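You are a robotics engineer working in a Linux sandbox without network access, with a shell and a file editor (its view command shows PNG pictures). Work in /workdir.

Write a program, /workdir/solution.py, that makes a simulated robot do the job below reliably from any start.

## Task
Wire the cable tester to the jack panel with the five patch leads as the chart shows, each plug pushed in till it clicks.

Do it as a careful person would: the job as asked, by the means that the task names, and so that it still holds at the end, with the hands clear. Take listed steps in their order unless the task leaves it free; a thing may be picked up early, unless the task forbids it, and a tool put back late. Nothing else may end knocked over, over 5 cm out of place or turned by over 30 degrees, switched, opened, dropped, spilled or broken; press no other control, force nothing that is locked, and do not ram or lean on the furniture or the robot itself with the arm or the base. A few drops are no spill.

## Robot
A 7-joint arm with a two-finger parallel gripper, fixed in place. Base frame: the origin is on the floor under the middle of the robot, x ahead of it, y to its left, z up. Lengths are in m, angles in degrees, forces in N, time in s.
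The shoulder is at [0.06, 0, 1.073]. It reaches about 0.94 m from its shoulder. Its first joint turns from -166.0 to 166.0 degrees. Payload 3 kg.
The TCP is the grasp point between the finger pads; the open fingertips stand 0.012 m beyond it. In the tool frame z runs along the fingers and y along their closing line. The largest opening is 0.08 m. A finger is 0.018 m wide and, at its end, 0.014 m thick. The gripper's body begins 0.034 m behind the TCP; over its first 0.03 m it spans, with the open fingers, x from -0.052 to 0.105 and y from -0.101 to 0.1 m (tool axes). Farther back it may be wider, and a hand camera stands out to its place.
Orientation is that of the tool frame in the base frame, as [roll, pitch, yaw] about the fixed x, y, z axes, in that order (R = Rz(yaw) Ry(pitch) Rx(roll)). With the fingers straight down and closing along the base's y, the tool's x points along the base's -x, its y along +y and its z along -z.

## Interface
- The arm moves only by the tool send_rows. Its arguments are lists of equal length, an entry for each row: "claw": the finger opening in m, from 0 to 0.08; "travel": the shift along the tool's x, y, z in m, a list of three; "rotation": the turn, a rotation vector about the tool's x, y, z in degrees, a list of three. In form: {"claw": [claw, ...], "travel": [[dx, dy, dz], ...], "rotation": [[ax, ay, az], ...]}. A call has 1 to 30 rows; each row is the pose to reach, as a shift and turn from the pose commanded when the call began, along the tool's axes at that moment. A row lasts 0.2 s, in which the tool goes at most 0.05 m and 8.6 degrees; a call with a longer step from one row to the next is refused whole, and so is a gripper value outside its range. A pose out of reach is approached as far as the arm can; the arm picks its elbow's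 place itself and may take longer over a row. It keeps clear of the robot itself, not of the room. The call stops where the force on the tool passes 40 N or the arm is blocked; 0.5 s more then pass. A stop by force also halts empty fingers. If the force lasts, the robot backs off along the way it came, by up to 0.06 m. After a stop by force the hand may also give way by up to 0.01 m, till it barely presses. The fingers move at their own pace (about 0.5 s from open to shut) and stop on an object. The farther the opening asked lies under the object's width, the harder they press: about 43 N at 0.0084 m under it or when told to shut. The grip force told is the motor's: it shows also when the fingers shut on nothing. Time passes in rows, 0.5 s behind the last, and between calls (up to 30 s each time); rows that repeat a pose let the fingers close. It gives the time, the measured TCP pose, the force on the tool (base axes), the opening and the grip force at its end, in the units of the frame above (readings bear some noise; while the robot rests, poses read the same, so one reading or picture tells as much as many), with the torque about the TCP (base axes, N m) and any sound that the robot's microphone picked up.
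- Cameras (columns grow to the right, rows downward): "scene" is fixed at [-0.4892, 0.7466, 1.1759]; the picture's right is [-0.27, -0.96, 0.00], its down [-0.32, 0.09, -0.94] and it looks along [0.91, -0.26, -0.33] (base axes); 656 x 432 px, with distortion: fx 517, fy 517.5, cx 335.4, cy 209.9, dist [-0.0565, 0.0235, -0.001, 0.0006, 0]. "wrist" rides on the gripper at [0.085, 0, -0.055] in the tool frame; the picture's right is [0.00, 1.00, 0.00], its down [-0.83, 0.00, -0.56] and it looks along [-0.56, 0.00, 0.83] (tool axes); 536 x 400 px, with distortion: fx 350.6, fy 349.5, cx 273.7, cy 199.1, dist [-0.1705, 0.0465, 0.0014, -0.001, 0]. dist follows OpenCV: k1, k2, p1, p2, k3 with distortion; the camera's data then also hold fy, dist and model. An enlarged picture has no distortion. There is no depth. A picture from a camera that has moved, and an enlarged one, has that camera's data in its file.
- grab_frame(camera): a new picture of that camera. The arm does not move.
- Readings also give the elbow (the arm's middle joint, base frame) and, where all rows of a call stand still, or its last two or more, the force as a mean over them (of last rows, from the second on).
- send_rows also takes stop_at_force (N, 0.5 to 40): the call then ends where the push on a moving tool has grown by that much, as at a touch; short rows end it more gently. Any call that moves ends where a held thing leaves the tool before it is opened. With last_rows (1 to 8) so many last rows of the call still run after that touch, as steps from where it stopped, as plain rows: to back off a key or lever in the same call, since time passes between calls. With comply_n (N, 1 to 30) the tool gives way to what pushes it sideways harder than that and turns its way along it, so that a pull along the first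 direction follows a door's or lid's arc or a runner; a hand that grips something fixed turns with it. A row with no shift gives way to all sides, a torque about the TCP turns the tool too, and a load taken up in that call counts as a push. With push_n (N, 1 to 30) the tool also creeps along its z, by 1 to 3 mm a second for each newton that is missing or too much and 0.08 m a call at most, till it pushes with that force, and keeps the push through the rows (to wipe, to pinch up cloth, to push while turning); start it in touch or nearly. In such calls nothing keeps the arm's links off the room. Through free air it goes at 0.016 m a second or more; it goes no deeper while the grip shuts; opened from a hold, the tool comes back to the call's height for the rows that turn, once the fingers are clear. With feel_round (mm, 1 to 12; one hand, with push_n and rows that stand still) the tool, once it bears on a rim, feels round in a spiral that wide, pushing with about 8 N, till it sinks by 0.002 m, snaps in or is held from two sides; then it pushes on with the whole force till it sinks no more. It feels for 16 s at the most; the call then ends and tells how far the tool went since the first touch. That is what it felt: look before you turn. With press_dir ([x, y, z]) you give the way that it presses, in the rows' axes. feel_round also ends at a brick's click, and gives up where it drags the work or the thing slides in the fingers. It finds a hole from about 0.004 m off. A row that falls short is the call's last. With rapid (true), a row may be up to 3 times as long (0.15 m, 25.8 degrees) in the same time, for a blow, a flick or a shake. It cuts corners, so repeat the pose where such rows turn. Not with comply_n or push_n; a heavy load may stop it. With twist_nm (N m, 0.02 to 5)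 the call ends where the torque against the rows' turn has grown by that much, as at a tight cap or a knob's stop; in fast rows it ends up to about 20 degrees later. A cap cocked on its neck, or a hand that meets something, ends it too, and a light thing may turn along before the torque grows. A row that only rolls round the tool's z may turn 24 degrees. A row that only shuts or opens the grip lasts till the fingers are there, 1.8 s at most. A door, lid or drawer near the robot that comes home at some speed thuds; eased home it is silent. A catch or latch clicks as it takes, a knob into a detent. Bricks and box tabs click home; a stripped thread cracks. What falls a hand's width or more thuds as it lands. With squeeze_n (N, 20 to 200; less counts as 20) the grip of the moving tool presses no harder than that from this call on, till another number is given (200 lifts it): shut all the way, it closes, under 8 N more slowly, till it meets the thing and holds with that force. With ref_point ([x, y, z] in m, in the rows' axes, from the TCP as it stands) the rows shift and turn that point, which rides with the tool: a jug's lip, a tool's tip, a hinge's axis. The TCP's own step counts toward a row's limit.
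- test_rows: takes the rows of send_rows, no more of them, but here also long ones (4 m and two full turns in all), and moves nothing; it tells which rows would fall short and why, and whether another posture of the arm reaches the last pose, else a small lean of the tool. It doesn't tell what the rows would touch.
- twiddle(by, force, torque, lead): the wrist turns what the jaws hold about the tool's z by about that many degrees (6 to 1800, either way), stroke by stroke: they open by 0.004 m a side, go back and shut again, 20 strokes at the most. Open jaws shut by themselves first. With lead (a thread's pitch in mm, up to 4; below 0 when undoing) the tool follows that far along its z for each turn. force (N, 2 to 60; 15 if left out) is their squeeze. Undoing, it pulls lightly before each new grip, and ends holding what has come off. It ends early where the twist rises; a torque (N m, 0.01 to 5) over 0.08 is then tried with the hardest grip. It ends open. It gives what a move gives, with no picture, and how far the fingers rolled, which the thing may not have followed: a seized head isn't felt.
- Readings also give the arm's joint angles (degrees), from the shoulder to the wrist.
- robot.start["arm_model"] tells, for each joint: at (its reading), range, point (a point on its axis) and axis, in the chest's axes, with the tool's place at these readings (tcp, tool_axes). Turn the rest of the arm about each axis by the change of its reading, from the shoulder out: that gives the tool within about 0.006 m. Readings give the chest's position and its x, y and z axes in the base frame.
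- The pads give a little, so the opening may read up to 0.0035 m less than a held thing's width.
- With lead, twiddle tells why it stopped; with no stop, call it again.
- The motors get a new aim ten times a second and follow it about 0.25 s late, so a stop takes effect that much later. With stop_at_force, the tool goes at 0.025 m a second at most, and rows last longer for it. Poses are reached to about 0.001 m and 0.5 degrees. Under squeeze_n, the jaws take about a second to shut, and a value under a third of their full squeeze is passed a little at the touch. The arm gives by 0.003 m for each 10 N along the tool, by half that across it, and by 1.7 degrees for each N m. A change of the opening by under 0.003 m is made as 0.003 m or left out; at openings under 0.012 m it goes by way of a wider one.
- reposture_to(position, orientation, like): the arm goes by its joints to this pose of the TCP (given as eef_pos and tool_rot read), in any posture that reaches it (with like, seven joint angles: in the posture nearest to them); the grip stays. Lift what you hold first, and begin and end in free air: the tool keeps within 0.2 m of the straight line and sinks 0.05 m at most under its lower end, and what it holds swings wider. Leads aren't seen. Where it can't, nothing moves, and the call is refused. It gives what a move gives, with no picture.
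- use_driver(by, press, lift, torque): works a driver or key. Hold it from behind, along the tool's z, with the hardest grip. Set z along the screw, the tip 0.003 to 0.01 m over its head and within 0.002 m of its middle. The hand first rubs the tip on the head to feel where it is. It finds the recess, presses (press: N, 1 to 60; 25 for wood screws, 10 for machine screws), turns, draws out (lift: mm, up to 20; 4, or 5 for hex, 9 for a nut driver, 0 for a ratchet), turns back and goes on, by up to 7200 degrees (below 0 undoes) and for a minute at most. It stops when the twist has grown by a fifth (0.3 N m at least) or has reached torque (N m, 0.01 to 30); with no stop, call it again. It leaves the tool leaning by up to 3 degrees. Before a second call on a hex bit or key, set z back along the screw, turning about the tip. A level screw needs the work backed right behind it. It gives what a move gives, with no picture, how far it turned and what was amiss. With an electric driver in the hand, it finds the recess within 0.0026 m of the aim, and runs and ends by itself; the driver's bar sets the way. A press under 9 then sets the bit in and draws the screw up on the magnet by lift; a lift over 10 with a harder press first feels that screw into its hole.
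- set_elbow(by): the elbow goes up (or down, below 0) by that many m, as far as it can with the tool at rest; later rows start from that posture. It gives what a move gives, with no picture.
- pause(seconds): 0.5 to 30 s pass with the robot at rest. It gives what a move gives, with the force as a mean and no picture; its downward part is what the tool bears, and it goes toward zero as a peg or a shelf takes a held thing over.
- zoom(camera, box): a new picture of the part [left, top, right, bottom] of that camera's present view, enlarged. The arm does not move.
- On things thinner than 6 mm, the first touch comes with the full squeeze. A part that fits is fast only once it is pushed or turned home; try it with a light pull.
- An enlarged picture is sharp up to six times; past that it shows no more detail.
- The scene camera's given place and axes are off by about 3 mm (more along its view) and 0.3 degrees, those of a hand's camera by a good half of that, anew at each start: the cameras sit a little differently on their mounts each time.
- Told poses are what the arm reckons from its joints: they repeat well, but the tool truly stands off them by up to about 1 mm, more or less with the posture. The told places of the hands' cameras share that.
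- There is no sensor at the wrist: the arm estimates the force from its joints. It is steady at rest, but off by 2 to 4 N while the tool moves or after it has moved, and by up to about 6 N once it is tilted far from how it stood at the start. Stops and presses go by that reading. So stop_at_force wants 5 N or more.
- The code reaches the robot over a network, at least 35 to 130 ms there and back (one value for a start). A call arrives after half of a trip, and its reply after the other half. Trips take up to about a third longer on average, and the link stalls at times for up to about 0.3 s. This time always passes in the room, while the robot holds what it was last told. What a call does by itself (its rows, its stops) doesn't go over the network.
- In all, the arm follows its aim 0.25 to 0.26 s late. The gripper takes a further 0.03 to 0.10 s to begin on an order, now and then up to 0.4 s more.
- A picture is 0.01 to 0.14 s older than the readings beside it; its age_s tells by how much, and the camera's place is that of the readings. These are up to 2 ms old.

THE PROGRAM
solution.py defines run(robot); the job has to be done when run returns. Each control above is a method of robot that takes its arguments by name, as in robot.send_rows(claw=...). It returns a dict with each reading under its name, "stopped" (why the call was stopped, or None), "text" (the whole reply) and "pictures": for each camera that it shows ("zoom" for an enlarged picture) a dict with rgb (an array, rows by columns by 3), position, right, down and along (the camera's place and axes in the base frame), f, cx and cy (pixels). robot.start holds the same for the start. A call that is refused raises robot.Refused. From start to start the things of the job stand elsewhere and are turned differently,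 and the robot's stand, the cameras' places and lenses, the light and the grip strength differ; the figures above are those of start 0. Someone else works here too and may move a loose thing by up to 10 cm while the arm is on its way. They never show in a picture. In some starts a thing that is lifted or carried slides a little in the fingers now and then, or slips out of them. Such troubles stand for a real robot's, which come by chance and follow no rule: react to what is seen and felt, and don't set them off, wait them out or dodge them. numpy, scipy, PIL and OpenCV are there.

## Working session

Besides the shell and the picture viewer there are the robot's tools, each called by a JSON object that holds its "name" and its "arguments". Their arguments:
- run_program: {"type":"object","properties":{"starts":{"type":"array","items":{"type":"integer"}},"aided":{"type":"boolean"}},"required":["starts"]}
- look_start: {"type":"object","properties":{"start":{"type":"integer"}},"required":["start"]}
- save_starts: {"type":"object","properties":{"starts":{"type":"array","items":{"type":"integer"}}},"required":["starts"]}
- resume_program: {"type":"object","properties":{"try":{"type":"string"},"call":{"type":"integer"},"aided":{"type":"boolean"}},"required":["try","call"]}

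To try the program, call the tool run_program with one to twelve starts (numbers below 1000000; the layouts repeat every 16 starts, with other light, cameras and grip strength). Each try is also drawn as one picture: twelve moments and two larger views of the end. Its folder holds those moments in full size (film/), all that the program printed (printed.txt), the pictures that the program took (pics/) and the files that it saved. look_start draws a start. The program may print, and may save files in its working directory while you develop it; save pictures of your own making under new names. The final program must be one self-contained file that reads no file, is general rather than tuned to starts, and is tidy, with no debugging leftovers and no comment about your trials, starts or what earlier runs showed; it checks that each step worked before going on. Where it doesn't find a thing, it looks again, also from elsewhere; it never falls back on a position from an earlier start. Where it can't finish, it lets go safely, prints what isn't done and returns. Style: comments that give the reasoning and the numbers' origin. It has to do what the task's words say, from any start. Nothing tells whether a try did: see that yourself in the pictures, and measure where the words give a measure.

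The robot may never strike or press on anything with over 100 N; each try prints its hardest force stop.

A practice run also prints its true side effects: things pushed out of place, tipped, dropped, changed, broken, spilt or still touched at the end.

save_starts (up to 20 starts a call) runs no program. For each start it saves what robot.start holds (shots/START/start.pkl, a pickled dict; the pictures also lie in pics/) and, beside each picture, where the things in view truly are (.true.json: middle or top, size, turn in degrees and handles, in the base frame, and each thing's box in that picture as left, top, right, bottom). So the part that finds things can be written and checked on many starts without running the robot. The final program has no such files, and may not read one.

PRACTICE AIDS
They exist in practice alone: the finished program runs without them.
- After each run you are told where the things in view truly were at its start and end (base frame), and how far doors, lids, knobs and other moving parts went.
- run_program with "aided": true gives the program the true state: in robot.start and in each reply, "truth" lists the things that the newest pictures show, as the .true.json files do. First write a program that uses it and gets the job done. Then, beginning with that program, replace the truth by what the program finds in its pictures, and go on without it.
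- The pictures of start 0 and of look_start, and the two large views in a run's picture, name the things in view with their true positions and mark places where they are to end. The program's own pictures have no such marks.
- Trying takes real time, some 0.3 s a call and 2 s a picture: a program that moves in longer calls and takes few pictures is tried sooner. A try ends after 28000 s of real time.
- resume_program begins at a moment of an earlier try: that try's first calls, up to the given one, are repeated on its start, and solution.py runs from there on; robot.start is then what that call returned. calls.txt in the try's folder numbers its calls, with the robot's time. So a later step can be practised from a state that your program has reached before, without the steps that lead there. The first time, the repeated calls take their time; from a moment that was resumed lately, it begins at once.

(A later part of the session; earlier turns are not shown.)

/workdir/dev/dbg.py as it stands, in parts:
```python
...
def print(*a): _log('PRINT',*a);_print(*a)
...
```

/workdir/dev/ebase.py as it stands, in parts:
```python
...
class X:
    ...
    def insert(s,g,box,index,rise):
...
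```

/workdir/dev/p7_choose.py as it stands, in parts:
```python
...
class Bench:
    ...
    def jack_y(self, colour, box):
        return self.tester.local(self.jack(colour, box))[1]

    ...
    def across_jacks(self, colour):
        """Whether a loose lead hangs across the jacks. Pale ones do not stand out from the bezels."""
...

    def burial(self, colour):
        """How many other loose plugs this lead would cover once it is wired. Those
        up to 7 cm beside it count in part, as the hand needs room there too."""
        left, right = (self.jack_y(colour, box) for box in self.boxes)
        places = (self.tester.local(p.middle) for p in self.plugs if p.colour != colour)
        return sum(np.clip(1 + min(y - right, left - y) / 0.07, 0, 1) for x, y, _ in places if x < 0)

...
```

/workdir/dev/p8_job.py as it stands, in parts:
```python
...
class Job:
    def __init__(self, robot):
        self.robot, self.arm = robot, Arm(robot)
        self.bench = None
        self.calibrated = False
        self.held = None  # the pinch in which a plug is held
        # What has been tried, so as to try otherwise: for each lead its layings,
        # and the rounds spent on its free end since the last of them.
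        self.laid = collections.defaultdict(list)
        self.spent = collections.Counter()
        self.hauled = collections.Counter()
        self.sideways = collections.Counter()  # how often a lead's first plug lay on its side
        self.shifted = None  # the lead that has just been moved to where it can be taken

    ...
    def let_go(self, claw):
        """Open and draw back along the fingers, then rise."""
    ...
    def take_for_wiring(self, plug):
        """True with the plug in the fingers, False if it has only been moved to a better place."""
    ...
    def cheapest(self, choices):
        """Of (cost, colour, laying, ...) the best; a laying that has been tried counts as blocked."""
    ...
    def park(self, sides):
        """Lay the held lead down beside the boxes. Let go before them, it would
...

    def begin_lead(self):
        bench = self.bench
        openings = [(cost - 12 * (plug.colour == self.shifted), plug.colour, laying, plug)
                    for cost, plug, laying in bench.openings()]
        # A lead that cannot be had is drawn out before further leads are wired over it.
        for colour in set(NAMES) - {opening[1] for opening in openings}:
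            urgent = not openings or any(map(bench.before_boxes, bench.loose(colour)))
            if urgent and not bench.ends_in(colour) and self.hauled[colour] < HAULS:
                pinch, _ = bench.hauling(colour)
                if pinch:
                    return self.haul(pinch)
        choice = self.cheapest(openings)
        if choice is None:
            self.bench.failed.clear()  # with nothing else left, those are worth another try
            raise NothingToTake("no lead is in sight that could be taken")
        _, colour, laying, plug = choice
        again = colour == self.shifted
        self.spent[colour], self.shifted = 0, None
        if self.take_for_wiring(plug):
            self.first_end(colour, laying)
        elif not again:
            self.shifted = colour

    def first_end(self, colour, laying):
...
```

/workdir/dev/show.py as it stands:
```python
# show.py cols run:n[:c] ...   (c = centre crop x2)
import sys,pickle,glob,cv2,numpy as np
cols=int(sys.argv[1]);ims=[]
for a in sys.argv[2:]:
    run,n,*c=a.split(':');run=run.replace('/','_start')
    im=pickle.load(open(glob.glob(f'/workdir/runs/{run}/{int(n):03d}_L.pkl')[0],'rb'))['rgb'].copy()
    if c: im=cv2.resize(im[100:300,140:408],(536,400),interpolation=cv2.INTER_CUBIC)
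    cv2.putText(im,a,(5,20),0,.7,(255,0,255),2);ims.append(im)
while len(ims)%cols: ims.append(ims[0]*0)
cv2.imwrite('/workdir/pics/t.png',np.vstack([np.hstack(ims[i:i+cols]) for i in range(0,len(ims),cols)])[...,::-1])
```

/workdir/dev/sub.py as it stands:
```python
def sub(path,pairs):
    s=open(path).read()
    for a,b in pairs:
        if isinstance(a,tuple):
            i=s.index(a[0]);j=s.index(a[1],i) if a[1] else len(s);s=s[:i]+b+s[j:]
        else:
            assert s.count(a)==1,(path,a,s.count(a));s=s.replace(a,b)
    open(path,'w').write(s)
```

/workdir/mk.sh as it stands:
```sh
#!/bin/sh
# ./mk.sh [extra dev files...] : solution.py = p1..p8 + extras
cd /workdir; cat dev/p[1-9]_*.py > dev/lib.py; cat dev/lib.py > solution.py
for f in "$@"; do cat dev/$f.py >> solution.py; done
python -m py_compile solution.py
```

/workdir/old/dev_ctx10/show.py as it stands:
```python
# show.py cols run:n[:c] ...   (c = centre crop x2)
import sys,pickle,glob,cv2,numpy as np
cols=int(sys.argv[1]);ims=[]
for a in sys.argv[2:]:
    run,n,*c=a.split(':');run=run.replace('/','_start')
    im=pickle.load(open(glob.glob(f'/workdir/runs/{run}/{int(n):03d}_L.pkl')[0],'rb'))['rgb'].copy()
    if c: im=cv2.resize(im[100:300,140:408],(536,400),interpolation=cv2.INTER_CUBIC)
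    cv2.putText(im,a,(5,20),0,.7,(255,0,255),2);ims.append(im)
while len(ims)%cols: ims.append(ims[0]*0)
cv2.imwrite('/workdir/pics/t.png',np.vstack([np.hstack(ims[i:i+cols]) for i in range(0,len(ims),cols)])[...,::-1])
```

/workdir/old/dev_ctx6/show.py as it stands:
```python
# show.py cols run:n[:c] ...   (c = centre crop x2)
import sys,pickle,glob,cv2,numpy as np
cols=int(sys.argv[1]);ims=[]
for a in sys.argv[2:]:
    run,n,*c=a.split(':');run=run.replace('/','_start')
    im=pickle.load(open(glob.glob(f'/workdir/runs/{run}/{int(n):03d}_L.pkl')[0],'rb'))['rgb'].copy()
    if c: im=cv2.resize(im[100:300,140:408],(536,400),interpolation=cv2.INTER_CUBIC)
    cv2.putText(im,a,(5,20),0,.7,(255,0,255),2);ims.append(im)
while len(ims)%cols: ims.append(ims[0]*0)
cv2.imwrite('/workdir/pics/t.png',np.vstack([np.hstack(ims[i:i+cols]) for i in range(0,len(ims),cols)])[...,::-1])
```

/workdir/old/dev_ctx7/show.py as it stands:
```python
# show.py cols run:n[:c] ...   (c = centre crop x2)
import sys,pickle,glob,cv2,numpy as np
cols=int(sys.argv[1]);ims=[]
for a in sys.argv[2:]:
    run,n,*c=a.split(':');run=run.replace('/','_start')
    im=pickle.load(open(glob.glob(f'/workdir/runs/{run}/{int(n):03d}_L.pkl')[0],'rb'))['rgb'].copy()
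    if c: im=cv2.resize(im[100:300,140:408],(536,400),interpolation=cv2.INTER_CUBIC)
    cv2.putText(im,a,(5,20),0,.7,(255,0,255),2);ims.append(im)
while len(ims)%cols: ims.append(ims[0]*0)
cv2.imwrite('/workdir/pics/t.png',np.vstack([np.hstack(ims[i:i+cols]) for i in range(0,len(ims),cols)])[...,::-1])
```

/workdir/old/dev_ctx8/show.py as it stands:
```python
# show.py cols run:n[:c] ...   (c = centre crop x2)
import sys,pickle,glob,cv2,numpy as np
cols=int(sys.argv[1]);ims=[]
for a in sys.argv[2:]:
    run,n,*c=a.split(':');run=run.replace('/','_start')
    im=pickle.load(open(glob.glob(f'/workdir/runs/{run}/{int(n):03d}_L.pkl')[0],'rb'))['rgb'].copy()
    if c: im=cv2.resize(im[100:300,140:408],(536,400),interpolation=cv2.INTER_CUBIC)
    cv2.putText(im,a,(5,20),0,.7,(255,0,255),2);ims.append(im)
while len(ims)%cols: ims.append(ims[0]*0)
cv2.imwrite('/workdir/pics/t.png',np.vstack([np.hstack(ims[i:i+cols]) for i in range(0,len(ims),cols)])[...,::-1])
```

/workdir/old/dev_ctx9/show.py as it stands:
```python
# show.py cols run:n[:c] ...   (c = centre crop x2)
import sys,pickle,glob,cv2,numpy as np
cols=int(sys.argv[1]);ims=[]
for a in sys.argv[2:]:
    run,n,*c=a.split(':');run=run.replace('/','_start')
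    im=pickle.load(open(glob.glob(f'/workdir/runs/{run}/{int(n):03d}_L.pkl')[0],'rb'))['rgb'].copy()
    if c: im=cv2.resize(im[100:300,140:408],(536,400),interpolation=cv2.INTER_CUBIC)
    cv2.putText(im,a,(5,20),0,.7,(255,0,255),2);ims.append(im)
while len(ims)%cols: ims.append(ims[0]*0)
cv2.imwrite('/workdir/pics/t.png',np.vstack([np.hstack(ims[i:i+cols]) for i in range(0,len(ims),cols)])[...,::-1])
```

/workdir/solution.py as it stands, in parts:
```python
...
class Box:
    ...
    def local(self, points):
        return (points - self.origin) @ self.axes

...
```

View /workdir/pics/t.png

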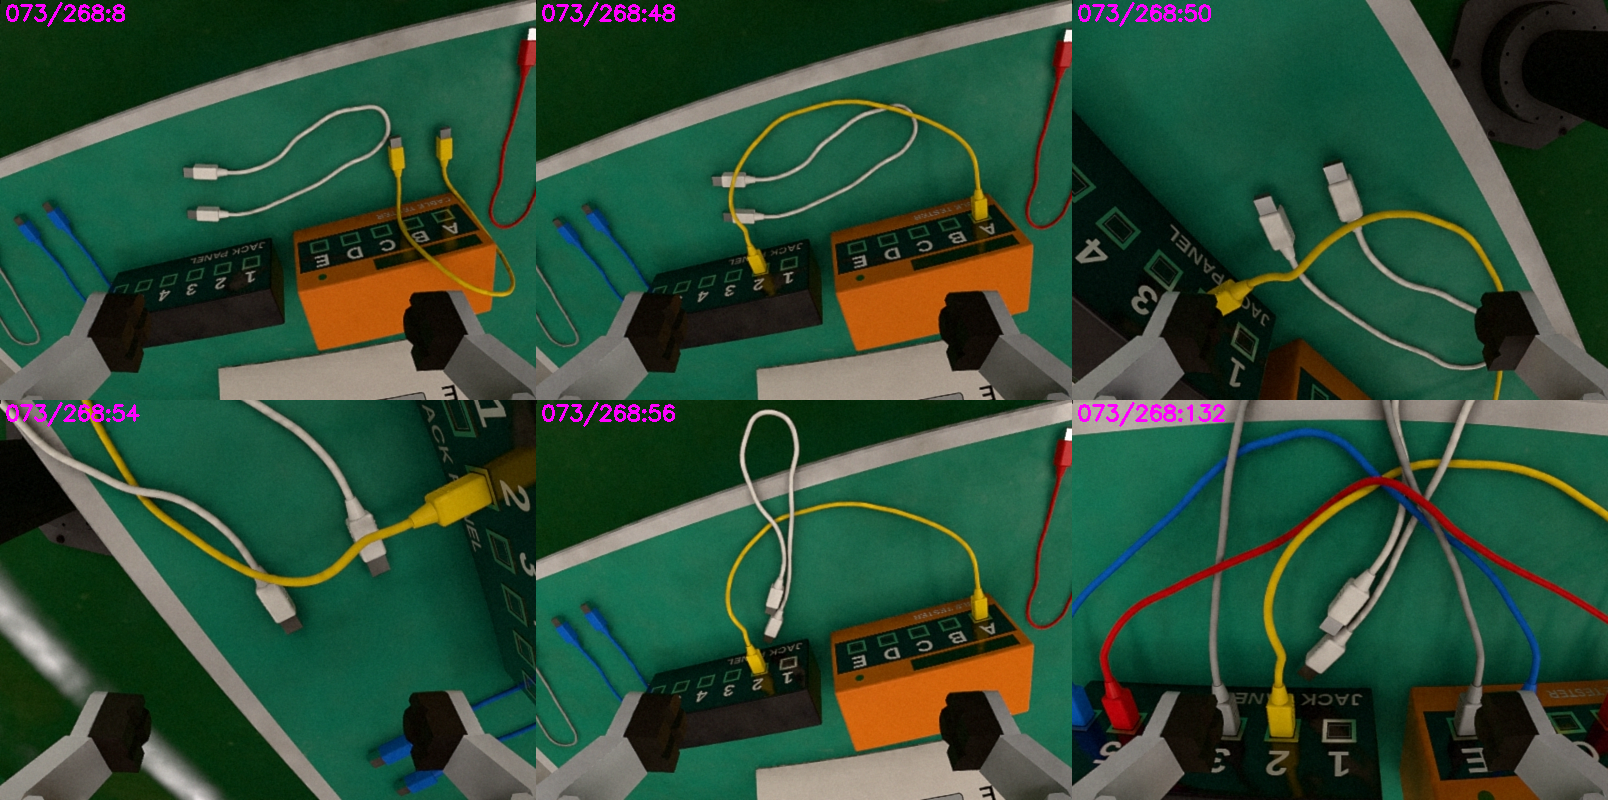

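```bash
cd /workdir && for r in 071_start140 071_start156 071_start172 071_start188 071_start204 071_start220 073_start236 073_start252 073_start284 073_start300 073_start316; do echo "== $r"; grep "survey\| lay \|set down\|PRINT\|UNPLUG\|HAUL" runs/$r/log.txt | python3 -c "
import sys,re
out=[]
for l in sys.stdin:
    if 'survey' in l:
        s=l.split('seated')[1].split('|')[0].split()
        if len(s)>=4: break
        out.append('{'+' '.join(re.findall(r'y\[\S+',l))+'}')
    elif ' lay ' in l: out.append('L'+l.split(' lay ')[1].strip().replace('tester','T').replace('panel','P').replace('.0 ',' ').replace(' 0.','/'))
    elif 'set down' in l: out.append('sd')
    elif 'UNPLUG' in l: out.append('U')
    elif 'HAUL' in l: out.append('H')
    elif 'PRINT' in l: out.append('!'+l.split(' as the ')[-1].strip()[:22])
print(' '.join(out)[:900], s)
"; done
```

```text
== 071_start140
{y[-68,37]h178 y[-65,95]h176} sd {y[-65,91]h-178 y[-144,41]h174} LT -1/34 {y[-99,-236]h-109} sd {y[-128,-153]h-103} !yellow plug lies on it {y[-127,-153]h-99} U LP 1/28 {y[-161,-19]h36} !yellow plug lies on it {y[-161,-20]h36} U LT 1/28 {y[-146,273]h39} !fingers did not get do {y[-151,266]h39} sd {y[-163,294]h45} !yellow plug lies on it {y[-166,288]h47} U LP 1/31 {y[-182,-59]h43} !yellow plug lies on it {y[-181,-59]h41} U LT 1/31 {y[-140,267]h38} sd {y[-162,293]h45} !yellow plug lies on it {y[-164,288]h47} U LP -1/28 {y[-125,-486]h-105} {} sd {} LP 1/25 {} ['yP', 'yT', 'wP', 'wT']
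== 071_start156
{y[-65,94]h176 y[-68,39]h178} !fingers did not get do {y[-67,38]h178 y[-64,93]h-178} sd {y[-133,49]h176 y[-66,94]h174} LT -1/34 {y[-83,-207]h-64} sd {y[-156,-68]h-81} !fingers missed the yel {} U LP 1/28 {y[-185,-52]h38} !yellow plug lies on it {y[-183,-52]h38} U LT 1/28 {y[-179,229]h41} !yellow plug lies on it {y[-176,212]h47} U LP 1/31 {y[-187,-51]h41} !yellow plug lies on it {y[-185,-51]h41} U LT 1/31 {y[-151,273]h34} sd {y[-160,306]h43} !yellow plug lies on it {y[-163,302]h45} U LP -1/28 {y[-146,-481]h-118} {} sd {} LT -1/28 {} U LP 1/25 {} !white plug slipped out {} sd {} ['yP', 'yT', 'wP', 'wT']
== 071_start172
{y[-69,37]h178 y[-62,93]h180} !fingers did not get do {y[-66,37]h180 y[-62,93]h180} sd {y[-136,47]h176 y[-64,92]h-178} LT -1/34 {y[-59,-232]h-176} U LP 1/28 {y[-132,-11]h51} sd {y[-166,15]h45} !yellow plug lies on it {y[-167,8]h47} U LT 1/28 {y[-120,270]h71} !fingers missed the yel {} U LP 1/31 {y[-177,-32]h36} !yellow plug is out of  {y[-178,-33]h38} !fingers did not get do {y[-159,-43]h28} !yellow plug lies on it {y[-158,-44]h34} U LT 1/31 {y[-162,257]h37} sd {y[-151,296]h41} !yellow plug lies on it {y[-152,291]h41} U LP -1/28 {y[-89,-458]h-17} sd {y[-60,-475]h-13} !yellow plug lies on it {y[-57,-476]h-13} U LP -1/31 {y[-126,-486]h-88} {} sd {} LP 1/25 {} ['yP', 'yT', 'wP', 'wT']
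== 071_start188
{y[-68,37]h178 y[-66,93]h176} sd {y[-66,93]h176 y[-110,49]h167} sd {y[-67,92]h176 y[-148,66]h156} LT -1/34 LK -1/14 [ / 270.] 150 sd !yellow plug did not cl {y[3,272]h127 y[88,420]h90} LP 1/25 {y[2,274]h129 y[44,364]h-180} {y[3,274]h129 y[45,364]h-180} Lon its side. {y[3,274]h129 y[44,362]h-176} LT -1/28 {y[3,274]h129 y[45,362]h-176} ['wP', 'wT', 'bT', 'bP']
== 071_start204
{y[-67,37]h178 y[-63,92]h-178} !fingers did not get do {y[-65,94]h176 y[-67,37]h178} sd {y[-67,91]h-178 y[-143,49]h176} LT -1/34 {y[-44,-231]h-17} U LP 1/28 {y[-141,2]h51} sd {y[-161,34]h39} !yellow plug lies on it {y[-163,32]h41} U LT 1/28 {y[-142,274]h34} sd {y[-161,288]h41} !yellow plug lies on it {y[-166,280]h47} U LP 1/31 {} U LT 1/31 {y[-129,270]h34} sd {y[-180,240]h45} !yellow plug lies on it {y[-180,239]h43} U LP -1/28 {y[-99,-480]h-99} {} LP 1/25 {} ['yP', 'yT', 'wP', 'wT']
== 071_start220
{y[-68,39]h178 y[-64,95]h176} sd {y[-65,94]h176 y[-144,42]h176} !fingers did not get do {y[-74,88]h-156 y[-136,38]h-152} H sd {y[-142,39]h-109 y[-123,209]h176} sd {y[-151,23]h-103 y[-125,206]h171} H sd {y[-178,166]h-154 y[-118,207]h178} Lon its side. {y[-177,167]h-156 y[-118,207]h178} LK 1/14 [ / 300.] 195 sd Lon its side. {y[35,284]h107 y[63,131]h163} LP 1/25 {y[35,284]h107 y[63,131]h163} {y[35,284]h107 y[63,131]h163} LT -1/28 {y[36,284]h107 y[63,132]h165} ['wP', 'wT', 'rT', 'rP']
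== 073_start236
{y[-68,37]h178 y[-65,91]h176} sd {y[-132,48]h176 y[-66,92]h174} LT -1/34 {y[-83,-209]h-60} sd {y[-158,-148]h-64} {} LP 1/25 !hand has caught on som sd !hand has caught on som !hand has caught on som !hand has caught on som !hand has caught on som {y[-137,-385]h94} !fingers did not get do {y[-138,-384]h94} sd {y[-152,-426]h101} U LP 1/28 {y[-163,-41]h154} sd {y[-143,80]h152} !yellow plug lies on it {y[-142,78]h150} U LT 1/28 {y[-156,321]h167} {} LT 1/34 {} ['yT', 'yP', 'wT', 'wP']
== 073_start252
{y[-69,37]h178 y[-66,94]h176} sd {y[-135,48]h178 y[-65,92]h-178} H sd {y[-119,53]h-176 y[-111,198]h165} sd {y[-112,207]h152 y[-151,53]h178} LP 1/28 {y[-112,208]h152 y[-149,53]h178} {y[-139,52]h-171 y[-112,208]h152} LT -1/31 {y[-61,-193]h-4} !yellow plug lies on it {y[-59,-194]h-11} U LP 1/28 {y[-168,33]h139} ['wP', 'wT', 'yP', 'yT']
== 073_start284
{y[-68,38]h178 y[-64,92]h-178} sd {y[-68,93]h-180 y[-142,48]h178} LT -1/34 {y[-127,-236]h-124} !fingers did not get do {y[-142,-230]h-118} {} sd !hand has caught on som {} !white plug is not wher {} sd {} LT -1/28 {} ['yT', 'yP', 'wT', 'wP']
== 073_start300
{y[-67,38]h178 y[-65,94]h176} sd {y[-65,93]h176 y[-142,41]h176} LT -1/34 {y[-96,-235]h-103} sd {y[-136,-154]h-103} {} sd !hand has caught on som {} !fingers did not get do {} LP 1/25 {} ['yT', 'yP', 'wP', 'wT']
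== 073_start316
{y[-69,37]h178 y[-65,92]h-178} sd {y[-69,89]h-178 y[-140,48]h176} LT -1/34 {y[-122,-242]h-120} !yellow plug lies on it {y[-138,-238]h-124} U LP 1/28 {y[-148,3]h45} sd {y[-166,29]h45} !yellow plug lies on it {y[-171,20]h47} U LT 1/28 {y[-146,273]h38} sd {y[-166,290]h45} !yellow plug lies on it {y[-170,275]h47} U LP -1/28 {y[-164,-496]h-124} {} sd {} LP 1/25 {} ['yP', 'yT', 'wP', 'wT']
```

```bash
cd /workdir && for s in 128 129; do echo "== $s"; grep -v "  w 0\| short \|REFUSED\|close\|STOPPED\|HEARD" runs/072_start$s/log.txt | cut -c1-170 | head -32; done; python dev/show.py 3 072/128:8 072/129:8 073/236:8 072/128:7 072/129:7 073/236:7
```

```text
== 128
[25s #10 c24] survey 3 seated  | r[-1,260]h146 r[28,308]h148 y[-126,84]h171 y[-135,28]h173 b[-93,-351]h-142 b[-128,-306]h-144 w[-76,-89]h-71 w[-129,-106]h-71 g[-116,-457]
[40s #11 c27]  take yellow 0 25 skew 30  twist 171
[50s #11 c33]  lay panel 1.0 0.28
[82s #11 c42]   push 30 4 True [26.2 -0.   0. ] [44,31,-7,131,-46,-7,41] 
[94s #14 c51] survey 3 seated yP  | r[27,308]h148 r[-1,260]h148 y[-83,93]h92 b[-95,-351]h-143 b[-128,-306]h-142 w[-76,-89]h-71 w[-129,-106]h-71 g[-117,-457]h-150 g[-88,-5
[107s #15 c54]  take yellow 180 0 skew 30  twist -87
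[118s #15 c61]  set down [-111, 94, -27]
[131s #18 c71] survey 3 seated yP  | r[27,308]h148 r[-1,260]h148 y[-98,106]h109 b[-94,-350]h-143 b[-128,-305]h-144 w[-75,-88]h-71 w[-129,-106]h-73 g[-117,-457]h-150 g[-88
[146s #19 c75]  take yellow 0 0 skew 15  twist 90
[157s #19 c84]  set down [-118, 80, -27]
[172s #22 c94] survey 3 seated yP  | r[28,308]h148 r[-1,260]h150 y[-90,89]h90 b[-128,-305]h-144 b[-94,-350]h-144 w[-76,-88]h-71 w[-129,-106]h-73 g[-117,-457]h-150 g[-89,-
[186s #23 c97]  take yellow 180 0 skew 45  twist -74
[196s #23 c105]  set down [-107, 89, -27]
[210s #26 c115] survey 3 seated yP  | r[28,308]h148 r[-1,260]h148 y[-95,108]h118 b[-93,-350]h-142 b[-127,-305]h-144 w[-76,-89]h-71 w[-129,-107]h-73 g[-88,-505]h-150 g[-11
[223s #27 c118]  take yellow 0 0 skew 15  twist 97
[234s #27 c125]  set down [-123, 84, -27]
[248s #30 c135] survey 3 seated yP  | r[28,308]h148 r[-1,260]h150 y[-101,95]h105 b[-95,-350]h-143 b[-128,-305]h-144 w[-76,-89]h-71 w[-129,-106]h-73 g[-117,-457]h-150 g[-8
[248s #30 c135]  UNPLUG yellow panel
[265s #30 c140]  lay tester -1 0.28
[289s #30 c148]   push 30 4 True [22.6  0.8  0.5] [90,37,-20,123,-8,1,39] 
[301s #33 c157] survey 3 seated yT  | r[-2,260]h148 r[27,308]h148 y[-143,-170]h-124 b[-94,-350]h-143 b[-128,-306]h-144 w[-76,-89]h-71 w[-131,-107]h-75 g[-117,-457]h-150 g
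[312s #34 c160]  take yellow 0 25 skew 15  twist -112
[346s #34 c176]   push 30 4 True [23.5  0.2 -0.1] [-98,-37,151,124,94,11,-75] 
[360s #37 c186] survey 3 seated yT yP  | r[28,308]h148 r[-2,260]h148 b[-94,-350]h-143 b[-129,-305]h-144 w[-76,-88]h-71 w[-142,-100]h-81 g[-117,-457]h-150 g[-88,-505]h-150
[374s #38 c189]  take white 0 25 skew 0  twist -93
[392s #38 c199]  lay panel 1.0 0.28
[420s #38 c208]   push 30 4 True [24.7 -0.2  1.6] [46,31,-6,129,-55,-6,52] 
[432s #41 c217] survey 3 seated yT yP wP  | r[28,308]h148 r[-2,260]h148 b[-95,-351]h-143 b[-129,-306]h-144 w[-128,76]h92 g[-117,-457]h-150 g[-89,-506]h-150
[442s #42 c220]  take white 0 25 skew 0  twist 63
[465s #42 c232]   push 30 4 True [23.1  1.1  0.7] [89,36,-19,127,36,-2,-5] 
[480s #45 c242] survey 3 seated yT yP wP wT  | r[-1,260]h148 r[28,309]h146 b[-128,-305]h-144 b[-93,-350]h-142 g[-116,-457]h-150 g[-88,-505]h-150
[492s #46 c245]  take grey 0 25 skew 15  twist -105
== 129
[25s #9 c22] survey 3 seated  | r[-141,134]h-169 r[-151,189]h-171 y[-79,37]h167 y[-65,91]h167 b[-109,-449]h-157 b[-128,-397]h-159 w[-79,-261]h-81 w[-134,-270]h-81 g[-39,-
[39s #10 c25]  take yellow 180 0 skew 0  twist -36
[50s #10 c32]  set down [-143, 52, -25]
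[65s #13 c43] survey 3 seated  | r[-141,134]h-169 r[-151,189]h-171 y[-147,52]h165 y[-64,97]h150 b[-128,-397]h-159 b[-108,-449]h-157 w[-79,-262]h-81 w[-134,-270]h-81 g[-43
[85s #14 c48]  take yellow 0 25 skew 0  twist 139
[94s #14 c54]  lay panel -1.0 0.34
[120s #14 c60]   push 30 4 True [24.6  0.3  1.8] [52,31,1,129,54,-3,-47] 
[168s #21 c79] survey 7 seated yP  | r[-141,134]h-171 r[-151,189]h-171 b[-128,-397]h-159 b[-108,-449]h-159 w[-134,-270]h-81 w[-79,-261]h-81 g[-43,-561]h-174 g[-38,-616]h-
[168s #21 c79]  UNPLUG yellow panel
[193s #21 c84]  lay panel 1 0.25
[218s #21 c93]   push 30 4 True [24.1  0.3 -0.3] [46,32,-9,133,-38,-11,34] 
[231s #24 c102] survey 3 seated yP  | r[-151,189]h-171 r[-142,135]h-171 y[-139,105]h73 b[-128,-397]h-159 b[-109,-449]h-159 w[-79,-261]h-81 w[-134,-270]h-81 g[-38,-617]h-1
[242s #25 c105]  take yellow 0 25 skew 0  twist 35
[256s #25 c114]  take yellow 0 25 skew 0  twist 35 roll 20.0
[269s #25 c124]  take yellow 0 25 skew 0  twist 34 roll -20.0
[295s #25 c136]   push 30 4 True [26.   0.7  2.2] [110,44,-35,117,50,14,-6] 
[311s #28 c146] survey 3 seated yP yT  | r[-140,134]h-169 r[-150,190]h-171 b[-128,-397]h-159 b[-109,-449]h-157 w[-79,-261]h-81 w[-134,-270]h-81 g[-39,-616]h-174 g[-42,-56
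[324s #29 c149]  take white 0 25 skew 0  twist -71
[335s #29 c157]  lay tester 1.0 0.25
[360s #29 c164]   push 30 4 True [21.5 -0.   1.2] [72,33,-12,127,-31,0,49] 
[372s #32 c172] survey 3 seated yP yT wT  | r[-141,134]h-169 r[-151,190]h-171 b[-128,-397]h-159 b[-108,-449]h-159 w[-105,238]h60 g[-43,-561]h-174 g[-38,-617]h-174
[387s #33 c175]  take white 0 25 skew 0  twist 17
[414s #33 c187]   push 30 4 False [15.2 -0.6  1.6] [48,32,11,129,64,-10,-55] it sank and bears again, or is held from two sides; 
[421s #33 c191]   push 30 6 True [22.5 -0.2 -0.5] [52,32,6,128,65,-8,-55] 
[436s #36 c201] survey 3 seated yP yT wT wP  | r[-141,134]h-169 r[-150,190]h-171 b[-128,-397]h-159 b[-108,-449]h-159 g[-38,-617]h-174 g[-43,-561]h-176
[450s #37 c204]  take red 0 25 skew 0  twist 154
[458s #37 c210]  lay tester -1.0 0.28
[485s #37 c217]   push 30 4 True [24.2  0.3  1.1] [84,35,-17,126,-9,0,35] 
[498s #40 c226] survey 3 seated yP yT wT wP rT  | r[-107,-220]h-60 b[-128,-397]h-159 b[-108,-449]h-159 g[-44,-561]h-174 g[-38,-617]h-174
[510s #41 c229]  take red 0 25 skew 0  twist -56
[533s #41 c241]   push 30 4 True [23.9 -0.3  1.4] [17,33,10,130,-35,-4,14] 
[547s #44 c251] survey 3 seated yP yT wT wP rT rP  | b[-128,-397]h-159 b[-108,-449]h-157 g[-43,-561]h-174 g[-38,-616]h-174
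```

View /workdir/pics/t.png

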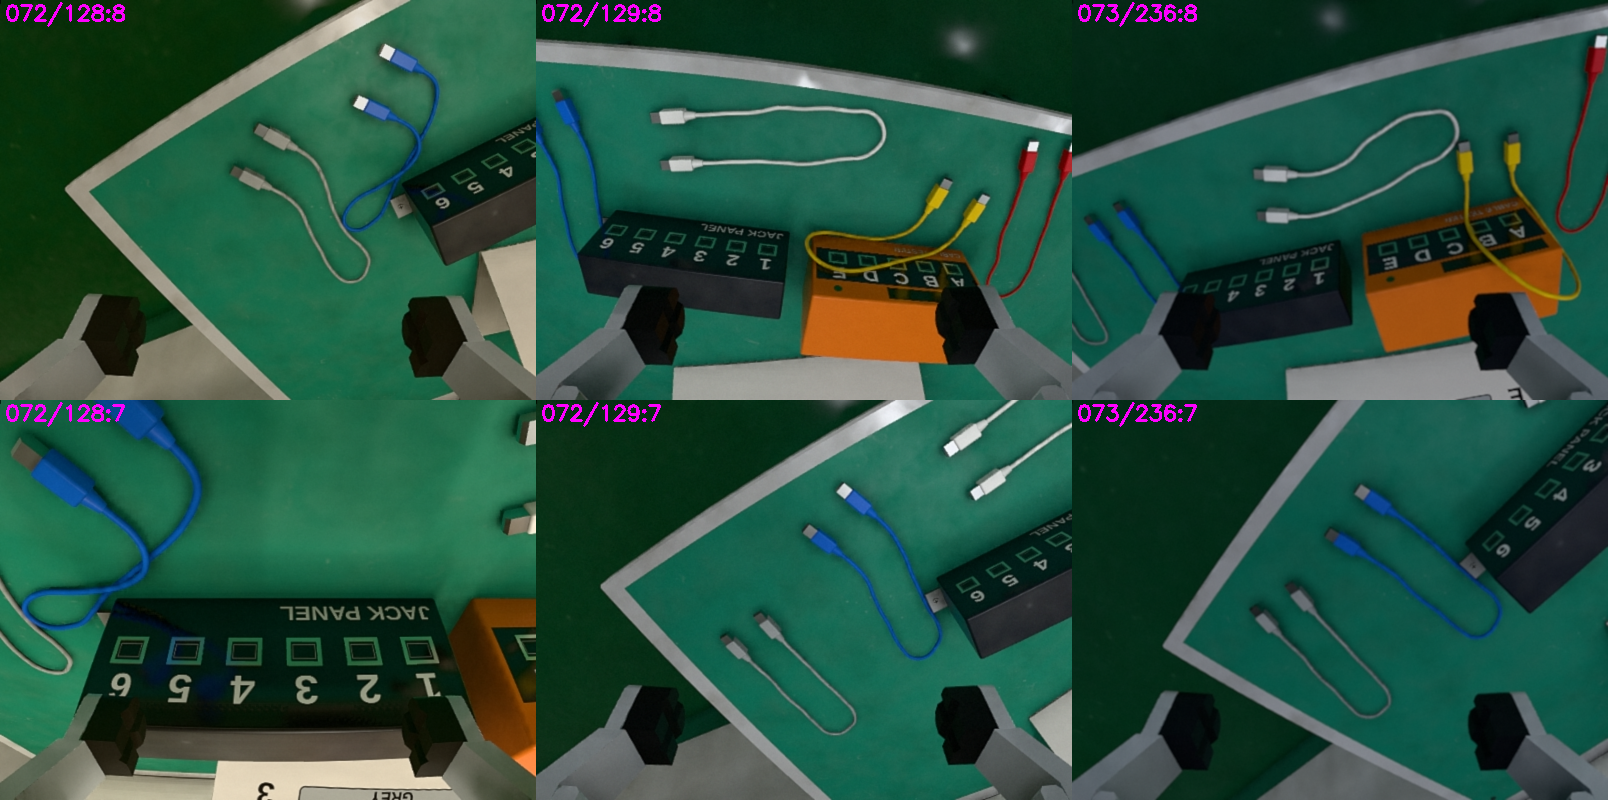

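```bash
cd /workdir && cat > /tmp/e2.py <<'EOF'
import sys; sys.path.insert(0,'dev')
from sub import sub
sub('dev/p7_choose.py',[
('''    def burial(self, colour):''','''    def in_the_way(self, plug, colour):
        """Whether a plug lies straight before a jack of this other lead, right under its cord to be."""
        x, y, _ = self.tester.local(plug.middle)
        return (plug.colour != colour and x < 0
                and any(abs(y - self.jack_y(colour, box)) < 0.04 for box in self.boxes))

    def burial(self, colour):'''),
])
sub('dev/p8_job.py',[
('''        self.hauled = collections.Counter()
''','''        self.hauled = collections.Counter()
        self.put_aside = collections.Counter()
'''),
('''    def begin_lead(self):
''','''    def lay_aside(self, plug, side):
        self.put_aside[plug.colour] += 1
        if self.take_for_wiring(plug):
            self.park([side])
        if self.held:
            self.let_go(self.held.claw)

    def begin_lead(self):
'''),
('''        _, colour, laying, plug = choice
        again''','''        _, colour, laying, plug = choice
        if bench.across_jacks(colour):
            # This lead has to go first, so one that it would pin down makes way for it.
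            under = self.cheapest(opening for opening in openings
                                  if bench.in_the_way(opening[3], colour) and self.put_aside[opening[1]] < 3)
            if under:
                return self.lay_aside(under[3], under[2].side)
        again'''),
])
EOF
python /tmp/e2.py && ./mk.sh dbg && cp solution.py old/sol_074.py; awk 'length>110' dev/p*.py
```

```text
(no output)
```

{"name": "run_program", "arguments": {"starts": [332,348,364,380,396,412]}}

```text
start 332: the program ran to its end; ended at 2987 s after 1306 calls; force stops 3, the hardest at 56 N; side effects: none; picture: runs/074_start332/film.png
truly, at the start (base frame, m): red patch lead middle [0.264, 0.462, 0.743]; red patch plug middle [0.171, 0.367, 0.746], turned 124.0 degrees; red patch plug middle [0.14, 0.413, 0.746], turned 123.0 degrees; yellow patch lead middle [0.37, 0.395, 0.811]; yellow patch plug middle [0.341, 0.312, 0.747], turned 133.0 degrees; yellow patch plug middle [0.303, 0.353, 0.748], turned 133.0 degrees; white patch lead middle [0.396, 0.23, 0.743]; white patch plug middle [0.512, 0.156, 0.746], turned -154.0 degrees; white patch plug middle [0.462, 0.131, 0.746], turned -154.0 degrees; blue patch lead middle [0.724, 0.062, 0.743]; blue patch plug middle [0.657, -0.051, 0.746], turned 141.0 degrees; blue patch plug middle [0.614, -0.015, 0.746], turned 141.0 degrees; grey patch lead middle [0.848, -0.069, 0.743]; grey patch plug middle [0.748, -0.158, 0.746], turned 120.0 degrees; grey patch plug middle [0.721, -0.109, 0.746], turned 120.0 degrees
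truly, at the end (base frame, m): red patch lead middle [0.429, 0.183, 0.774]; red patch plug middle [0.617, 0.114, 0.785], turned -47.0 degrees; red patch plug middle [0.381, 0.349, 0.785], turned -42.0 degrees; yellow patch lead middle [0.344, 0.148, 0.67]; yellow patch plug middle [0.427, 0.155, 0.771], turned -15.0 degrees; yellow patch plug middle [0.351, 0.128, 0.467], turned -166.0 degrees; white patch lead middle [0.392, 0.189, 0.763]; white patch plug middle [0.516, 0.216, 0.785], turned -46.0 degrees; white patch plug middle [0.407, 0.325, 0.785], turned -44.0 degrees; blue patch lead middle [0.465, 0.124, 0.762]; blue patch plug middle [0.433, 0.299, 0.785], turned -44.0 degrees; blue patch plug middle [0.642, 0.089, 0.785], turned -47.0 degrees; grey patch lead middle [0.435, 0.143, 0.76]; grey patch plug middle [0.566, 0.165, 0.785], turned -46.0 degrees; grey patch plug middle [0.458, 0.274, 0.785], turned -44.0 degrees
Trying again, as the fingers missed the yellow plug.
Trying again, as the yellow plug cannot be gripped where it lies.
Trying again, as the yellow plug lay on its side.
Trying again, as the yellow plug lay on its side.
Trying again, as the yellow plug lay on its side.
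Trying again, as the fingers missed the yellow plug.
Trying again, as the fingers did not get down beside the yellow plug.
Trying again, as the yellow plug is not where it was.
Trying again, as the yellow plug lies on its side.
Trying again, as the yellow plug lies on its side.
Trying again, as the yellow plug lies on its side.
Trying again, as the fingers missed the yellow plug.
Trying again, as the yellow plug lies on its side.
Trying again, as the yellow plug is not where it was.
Trying again, as the hand has caught on something.
Trying again, as the fingers did not get down beside the yellow plug.
Trying again, as the yellow plug slipped out of the fingers.
Trying again, as the hand has caught on something.
Trying again, as no lead is in sight that could be taken.
Trying again, as no lead is in sight that could be taken.
Giving up, as no lead is in sight that could be taken.
Not done: the yellow lead is not in the tester.
Not done: the yellow lead is not in the panel.

start 348: the program ran to its end; ended at 1080 s after 454 calls; force stops 0; side effects: lt yellow lead a on the floor; lt yellow lead b on the floor; picture: runs/074_start348/film.png
truly, at the start (base frame, m): red patch lead middle [0.264, 0.462, 0.743]; red patch plug middle [0.171, 0.367, 0.746], turned 124.0 degrees; red patch plug middle [0.14, 0.413, 0.746], turned 123.0 degrees; yellow patch lead middle [0.37, 0.395, 0.811]; yellow patch plug middle [0.341, 0.312, 0.747], turned 133.0 degrees; yellow patch plug middle [0.303, 0.353, 0.748], turned 133.0 degrees; white patch lead middle [0.396, 0.23, 0.743]; white patch plug middle [0.512, 0.156, 0.746], turned -154.0 degrees; white patch plug middle [0.462, 0.131, 0.746], turned -154.0 degrees; blue patch lead middle [0.724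, 0.062, 0.743]; blue patch plug middle [0.657, -0.051, 0.746], turned 141.0 degrees; blue patch plug middle [0.614, -0.015, 0.746], turned 141.0 degrees; grey patch lead middle [0.848, -0.069, 0.743]; grey patch plug middle [0.748, -0.158, 0.746], turned 120.0 degrees; grey patch plug middle [0.721, -0.109, 0.746], turned 120.0 degrees
truly, at the end (base frame, m): red patch lead middle [0.44, 0.173, 0.773]; red patch plug middle [0.617, 0.114, 0.785], turned -46.0 degrees; red patch plug middle [0.381, 0.35, 0.785], turned -44.0 degrees; white patch lead middle [0.399, 0.168, 0.761]; white patch plug middle [0.407, 0.325, 0.785], turned -45.0 degrees; white patch plug middle [0.515, 0.216, 0.785], turned -46.0 degrees; blue patch lead middle [0.466, 0.124, 0.761]; blue patch plug middle [0.433, 0.299, 0.785], turned -43.0 degrees; blue patch plug middle [0.643, 0.089, 0.785], turned -46.0 degrees; grey patch lead middle [0.427, 0.132, 0.758]; grey patch plug middle [0.458, 0.274, 0.785], turned -45.0 degrees; grey patch plug middle [0.567, 0.165, 0.785], turned -45.0 degrees
Trying again, as the fingers missed the yellow plug.
Trying again, as the fingers missed the yellow plug.
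Trying again, as no lead is in sight that could be taken.
Trying again, as no lead is in sight that could be taken.
Giving up, as no lead is in sight that could be taken.
Not done: the yellow lead is not in the tester.
Not done: the yellow lead is not in the panel.

start 364: the program ran to its end; ended at 1407 s after 663 calls; force stops 1, the hardest at 40 N; side effects: none; picture: runs/074_start364/film.png
truly, at the start (base frame, m): red patch lead middle [0.264, 0.462, 0.743]; red patch plug middle [0.171, 0.367, 0.746], turned 124.0 degrees; red patch plug middle [0.14, 0.413, 0.746], turned 123.0 degrees; yellow patch lead middle [0.37, 0.395, 0.811]; yellow patch plug middle [0.341, 0.312, 0.747], turned 133.0 degrees; yellow patch plug middle [0.303, 0.353, 0.748], turned 133.0 degrees; white patch lead middle [0.396, 0.23, 0.743]; white patch plug middle [0.512, 0.156, 0.746], turned -154.0 degrees; white patch plug middle [0.462, 0.131, 0.746], turned -154.0 degrees; blue patch lead middle [0.724, 0.062, 0.743]; blue patch plug middle [0.657, -0.051, 0.746], turned 141.0 degrees; blue patch plug middle [0.614, -0.015, 0.746], turned 141.0 degrees; grey patch lead middle [0.848, -0.069, 0.743]; grey patch plug middle [0.748, -0.158, 0.746], turned 120.0 degrees; grey patch plug middle [0.721, -0.109, 0.746], turned 120.0 degrees
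truly, at the end (base frame, m): red patch lead middle [0.437, 0.174, 0.768]; red patch plug middle [0.618, 0.114, 0.785], turned -45.0 degrees; red patch plug middle [0.382, 0.35, 0.785], turned -44.0 degrees; yellow patch lead middle [0.403, 0.229, 0.766]; yellow patch plug middle [0.541, 0.191, 0.785], turned -47.0 degrees; yellow patch plug middle [0.356, 0.376, 0.785], turned -44.0 degrees; white patch lead middle [0.415, 0.166, 0.761]; white patch plug middle [0.407, 0.325, 0.785], turned -45.0 degrees; white patch plug middle [0.516, 0.216, 0.785], turned -46.0 degrees; blue patch lead middle [0.466, 0.125, 0.759]; blue patch plug middle [0.433, 0.299, 0.785], turned -44.0 degrees; blue patch plug middle [0.643, 0.089, 0.785], turned -46.0 degrees; grey patch lead middle [0.424, 0.147, 0.766]; grey patch plug middle [0.567, 0.165, 0.785], turned -45.0 degrees; grey patch plug middle [0.458, 0.274, 0.785], turned -45.0 degrees
Trying again, as the fingers missed the yellow plug.
Trying again, as the yellow plug lies on its side.
Trying again, as the yellow plug lies on its side.
Trying again, as the yellow plug lies on its side.
All five leads are wired as the chart shows.

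start 380: the program ran to its end; ended at 1404 s after 614 calls; force stops 1, the hardest at 40 N; side effects: none; picture: runs/074_start380/film.png
truly, at the start (base frame, m): red patch lead middle [0.264, 0.462, 0.743]; red patch plug middle [0.171, 0.367, 0.746], turned 124.0 degrees; red patch plug middle [0.14, 0.413, 0.746], turned 123.0 degrees; yellow patch lead middle [0.37, 0.394, 0.811]; yellow patch plug middle [0.341, 0.312, 0.747], turned 133.0 degrees; yellow patch plug middle [0.303, 0.353, 0.748], turned 133.0 degrees; white patch lead middle [0.396, 0.23, 0.743]; white patch plug middle [0.512, 0.156, 0.746], turned -154.0 degrees; white patch plug middle [0.462, 0.131, 0.746], turned -154.0 degrees; blue patch lead middle [0.724, 0.062, 0.743]; blue patch plug middle [0.657, -0.051, 0.746], turned 141.0 degrees; blue patch plug middle [0.614, -0.016, 0.746], turned 141.0 degrees; grey patch lead middle [0.848, -0.069, 0.743]; grey patch plug middle [0.748, -0.158, 0.746], turned 120.0 degrees; grey patch plug middle [0.721, -0.109, 0.746], turned 120.0 degrees
truly, at the end (base frame, m): red patch lead middle [0.442, 0.173, 0.764]; red patch plug middle [0.618, 0.114, 0.785], turned -46.0 degrees; red patch plug middle [0.382, 0.35, 0.785], turned -44.0 degrees; yellow patch lead middle [0.398, 0.226, 0.761]; yellow patch plug middle [0.541, 0.191, 0.785], turned -47.0 degrees; yellow patch plug middle [0.356, 0.376, 0.785], turned -44.0 degrees; white patch lead middle [0.396, 0.169, 0.763]; white patch plug middle [0.407, 0.325, 0.785], turned -45.0 degrees; white patch plug middle [0.516, 0.216, 0.785], turned -46.0 degrees; blue patch lead middle [0.467, 0.123, 0.761]; blue patch plug middle [0.433, 0.299, 0.785], turned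 -44.0 degrees; blue patch plug middle [0.643, 0.089, 0.785], turned -46.0 degrees; grey patch lead middle [0.43, 0.145, 0.764]; grey patch plug middle [0.567, 0.165, 0.785], turned -45.0 degrees; grey patch plug middle [0.458, 0.274, 0.785], turned -45.0 degrees
Trying again, as the fingers missed the yellow plug.
Trying again, as the yellow plug lies on its side.
Trying again, as the yellow plug lies on its side.
All five leads are wired as the chart shows.

start 396: the program ran to its end; ended at 1215 s after 479 calls; force stops 0; side effects: lt yellow lead a on the floor; lt yellow lead b on the floor; picture: runs/074_start396/film.png
truly, at the start (base frame, m): red patch lead middle [0.264, 0.462, 0.743]; red patch plug middle [0.171, 0.367, 0.746], turned 124.0 degrees; red patch plug middle [0.14, 0.413, 0.746], turned 123.0 degrees; yellow patch lead middle [0.37, 0.395, 0.811]; yellow patch plug middle [0.341, 0.312, 0.747], turned 133.0 degrees; yellow patch plug middle [0.303, 0.353, 0.748], turned 133.0 degrees; white patch lead middle [0.396, 0.23, 0.743]; white patch plug middle [0.512, 0.156, 0.746], turned -154.0 degrees; white patch plug middle [0.462, 0.131, 0.746], turned -154.0 degrees; blue patch lead middle [0.724, 0.062, 0.743]; blue patch plug middle [0.657, -0.051, 0.746], turned 141.0 degrees; blue patch plug middle [0.614, -0.015, 0.746], turned 141.0 degrees; grey patch lead middle [0.848, -0.069, 0.743]; grey patch plug middle [0.748, -0.158, 0.746], turned 120.0 degrees; grey patch plug middle [0.721, -0.109, 0.746], turned 120.0 degrees
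truly, at the end (base frame, m): red patch lead middle [0.435, 0.166, 0.766]; red patch plug middle [0.382, 0.35, 0.785], turned -44.0 degrees; red patch plug middle [0.617, 0.114, 0.785], turned -46.0 degrees; white patch lead middle [0.393, 0.17, 0.764]; white patch plug middle [0.407, 0.325, 0.785], turned -45.0 degrees; white patch plug middle [0.516, 0.216, 0.785], turned -46.0 degrees; blue patch lead middle [0.466, 0.124, 0.76]; blue patch plug middle [0.433, 0.299, 0.785], turned -44.0 degrees; blue patch plug middle [0.643, 0.089, 0.785], turned -45.0 degrees; grey patch lead middle [0.428, 0.132, 0.757]; grey patch plug middle [0.458, 0.274, 0.785], turned -45.0 degrees; grey patch plug middle [0.566, 0.165, 0.785], turned -46.0 degrees
Trying again, as the fingers missed the yellow plug.
Trying again, as the fingers did not get down beside the yellow plug.
Trying again, as no lead is in sight that could be taken.
Trying again, as no lead is in sight that could be taken.
Giving up, as no lead is in sight that could be taken.
Not done: the yellow lead is not in the tester.
Not done: the yellow lead is not in the panel.

start 412: the program ran to its end; ended at 1359 s after 595 calls; force stops 0; side effects: none; picture: runs/074_start412/film.png
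truly, at the start (base frame, m): red patch lead middle [0.264, 0.462, 0.743]; red patch plug middle [0.171, 0.367, 0.746], turned 124.0 degrees; red patch plug middle [0.14, 0.413, 0.746], turned 123.0 degrees; yellow patch lead middle [0.37, 0.394, 0.811]; yellow patch plug middle [0.341, 0.312, 0.747], turned 133.0 degrees; yellow patch plug middle [0.303, 0.353, 0.748], turned 133.0 degrees; white patch lead middle [0.396, 0.23, 0.743]; white patch plug middle [0.512, 0.156, 0.746], turned -154.0 degrees; white patch plug middle [0.462, 0.131, 0.746], turned -154.0 degrees; blue patch lead middle [0.724, 0.062, 0.743]; blue patch plug middle [0.657, -0.051, 0.746], turned 141.0 degrees; blue patch plug middle [0.614, -0.016, 0.746], turned 141.0 degrees; grey patch lead middle [0.848, -0.069, 0.743]; grey patch plug middle [0.748, -0.158, 0.746], turned 120.0 degrees; grey patch plug middle [0.721, -0.109, 0.746], turned 120.0 degrees; wiring chart middle [0.729, 0.515, 0.873], turned -48.0 degrees
truly, at the end (base frame, m): red patch lead middle [0.438, 0.171, 0.776]; red patch plug middle [0.618, 0.114, 0.785], turned -45.0 degrees; red patch plug middle [0.381, 0.35, 0.785], turned -45.0 degrees; yellow patch lead middle [0.373, 0.204, 0.768]; yellow patch plug middle [0.356, 0.375, 0.785], turned -43.0 degrees; yellow patch plug middle [0.541, 0.191, 0.785], turned -46.0 degrees; white patch lead middle [0.394, 0.17, 0.76]; white patch plug middle [0.407, 0.325, 0.785], turned -45.0 degrees; white patch plug middle [0.516, 0.216, 0.785], turned -45.0 degrees; blue patch lead middle [0.465, 0.123, 0.762]; blue patch plug middle [0.433, 0.299, 0.785], turned -44.0 degrees; blue patch plug middle [0.643, 0.089, 0.785], turned -45.0 degrees; grey patch lead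 middle [0.431, 0.148, 0.762]; grey patch plug middle [0.567, 0.165, 0.785], turned -45.0 degrees; grey patch plug middle [0.458, 0.274, 0.785], turned -45.0 degrees
Trying again, as the yellow plug slipped out of the fingers.
Trying again, as the yellow plug is out of reach.
Trying again, as the yellow plug did not click into the panel.
Trying again, as the red plug has turned in the fingers.
All five leads are wired as the chart shows.
```

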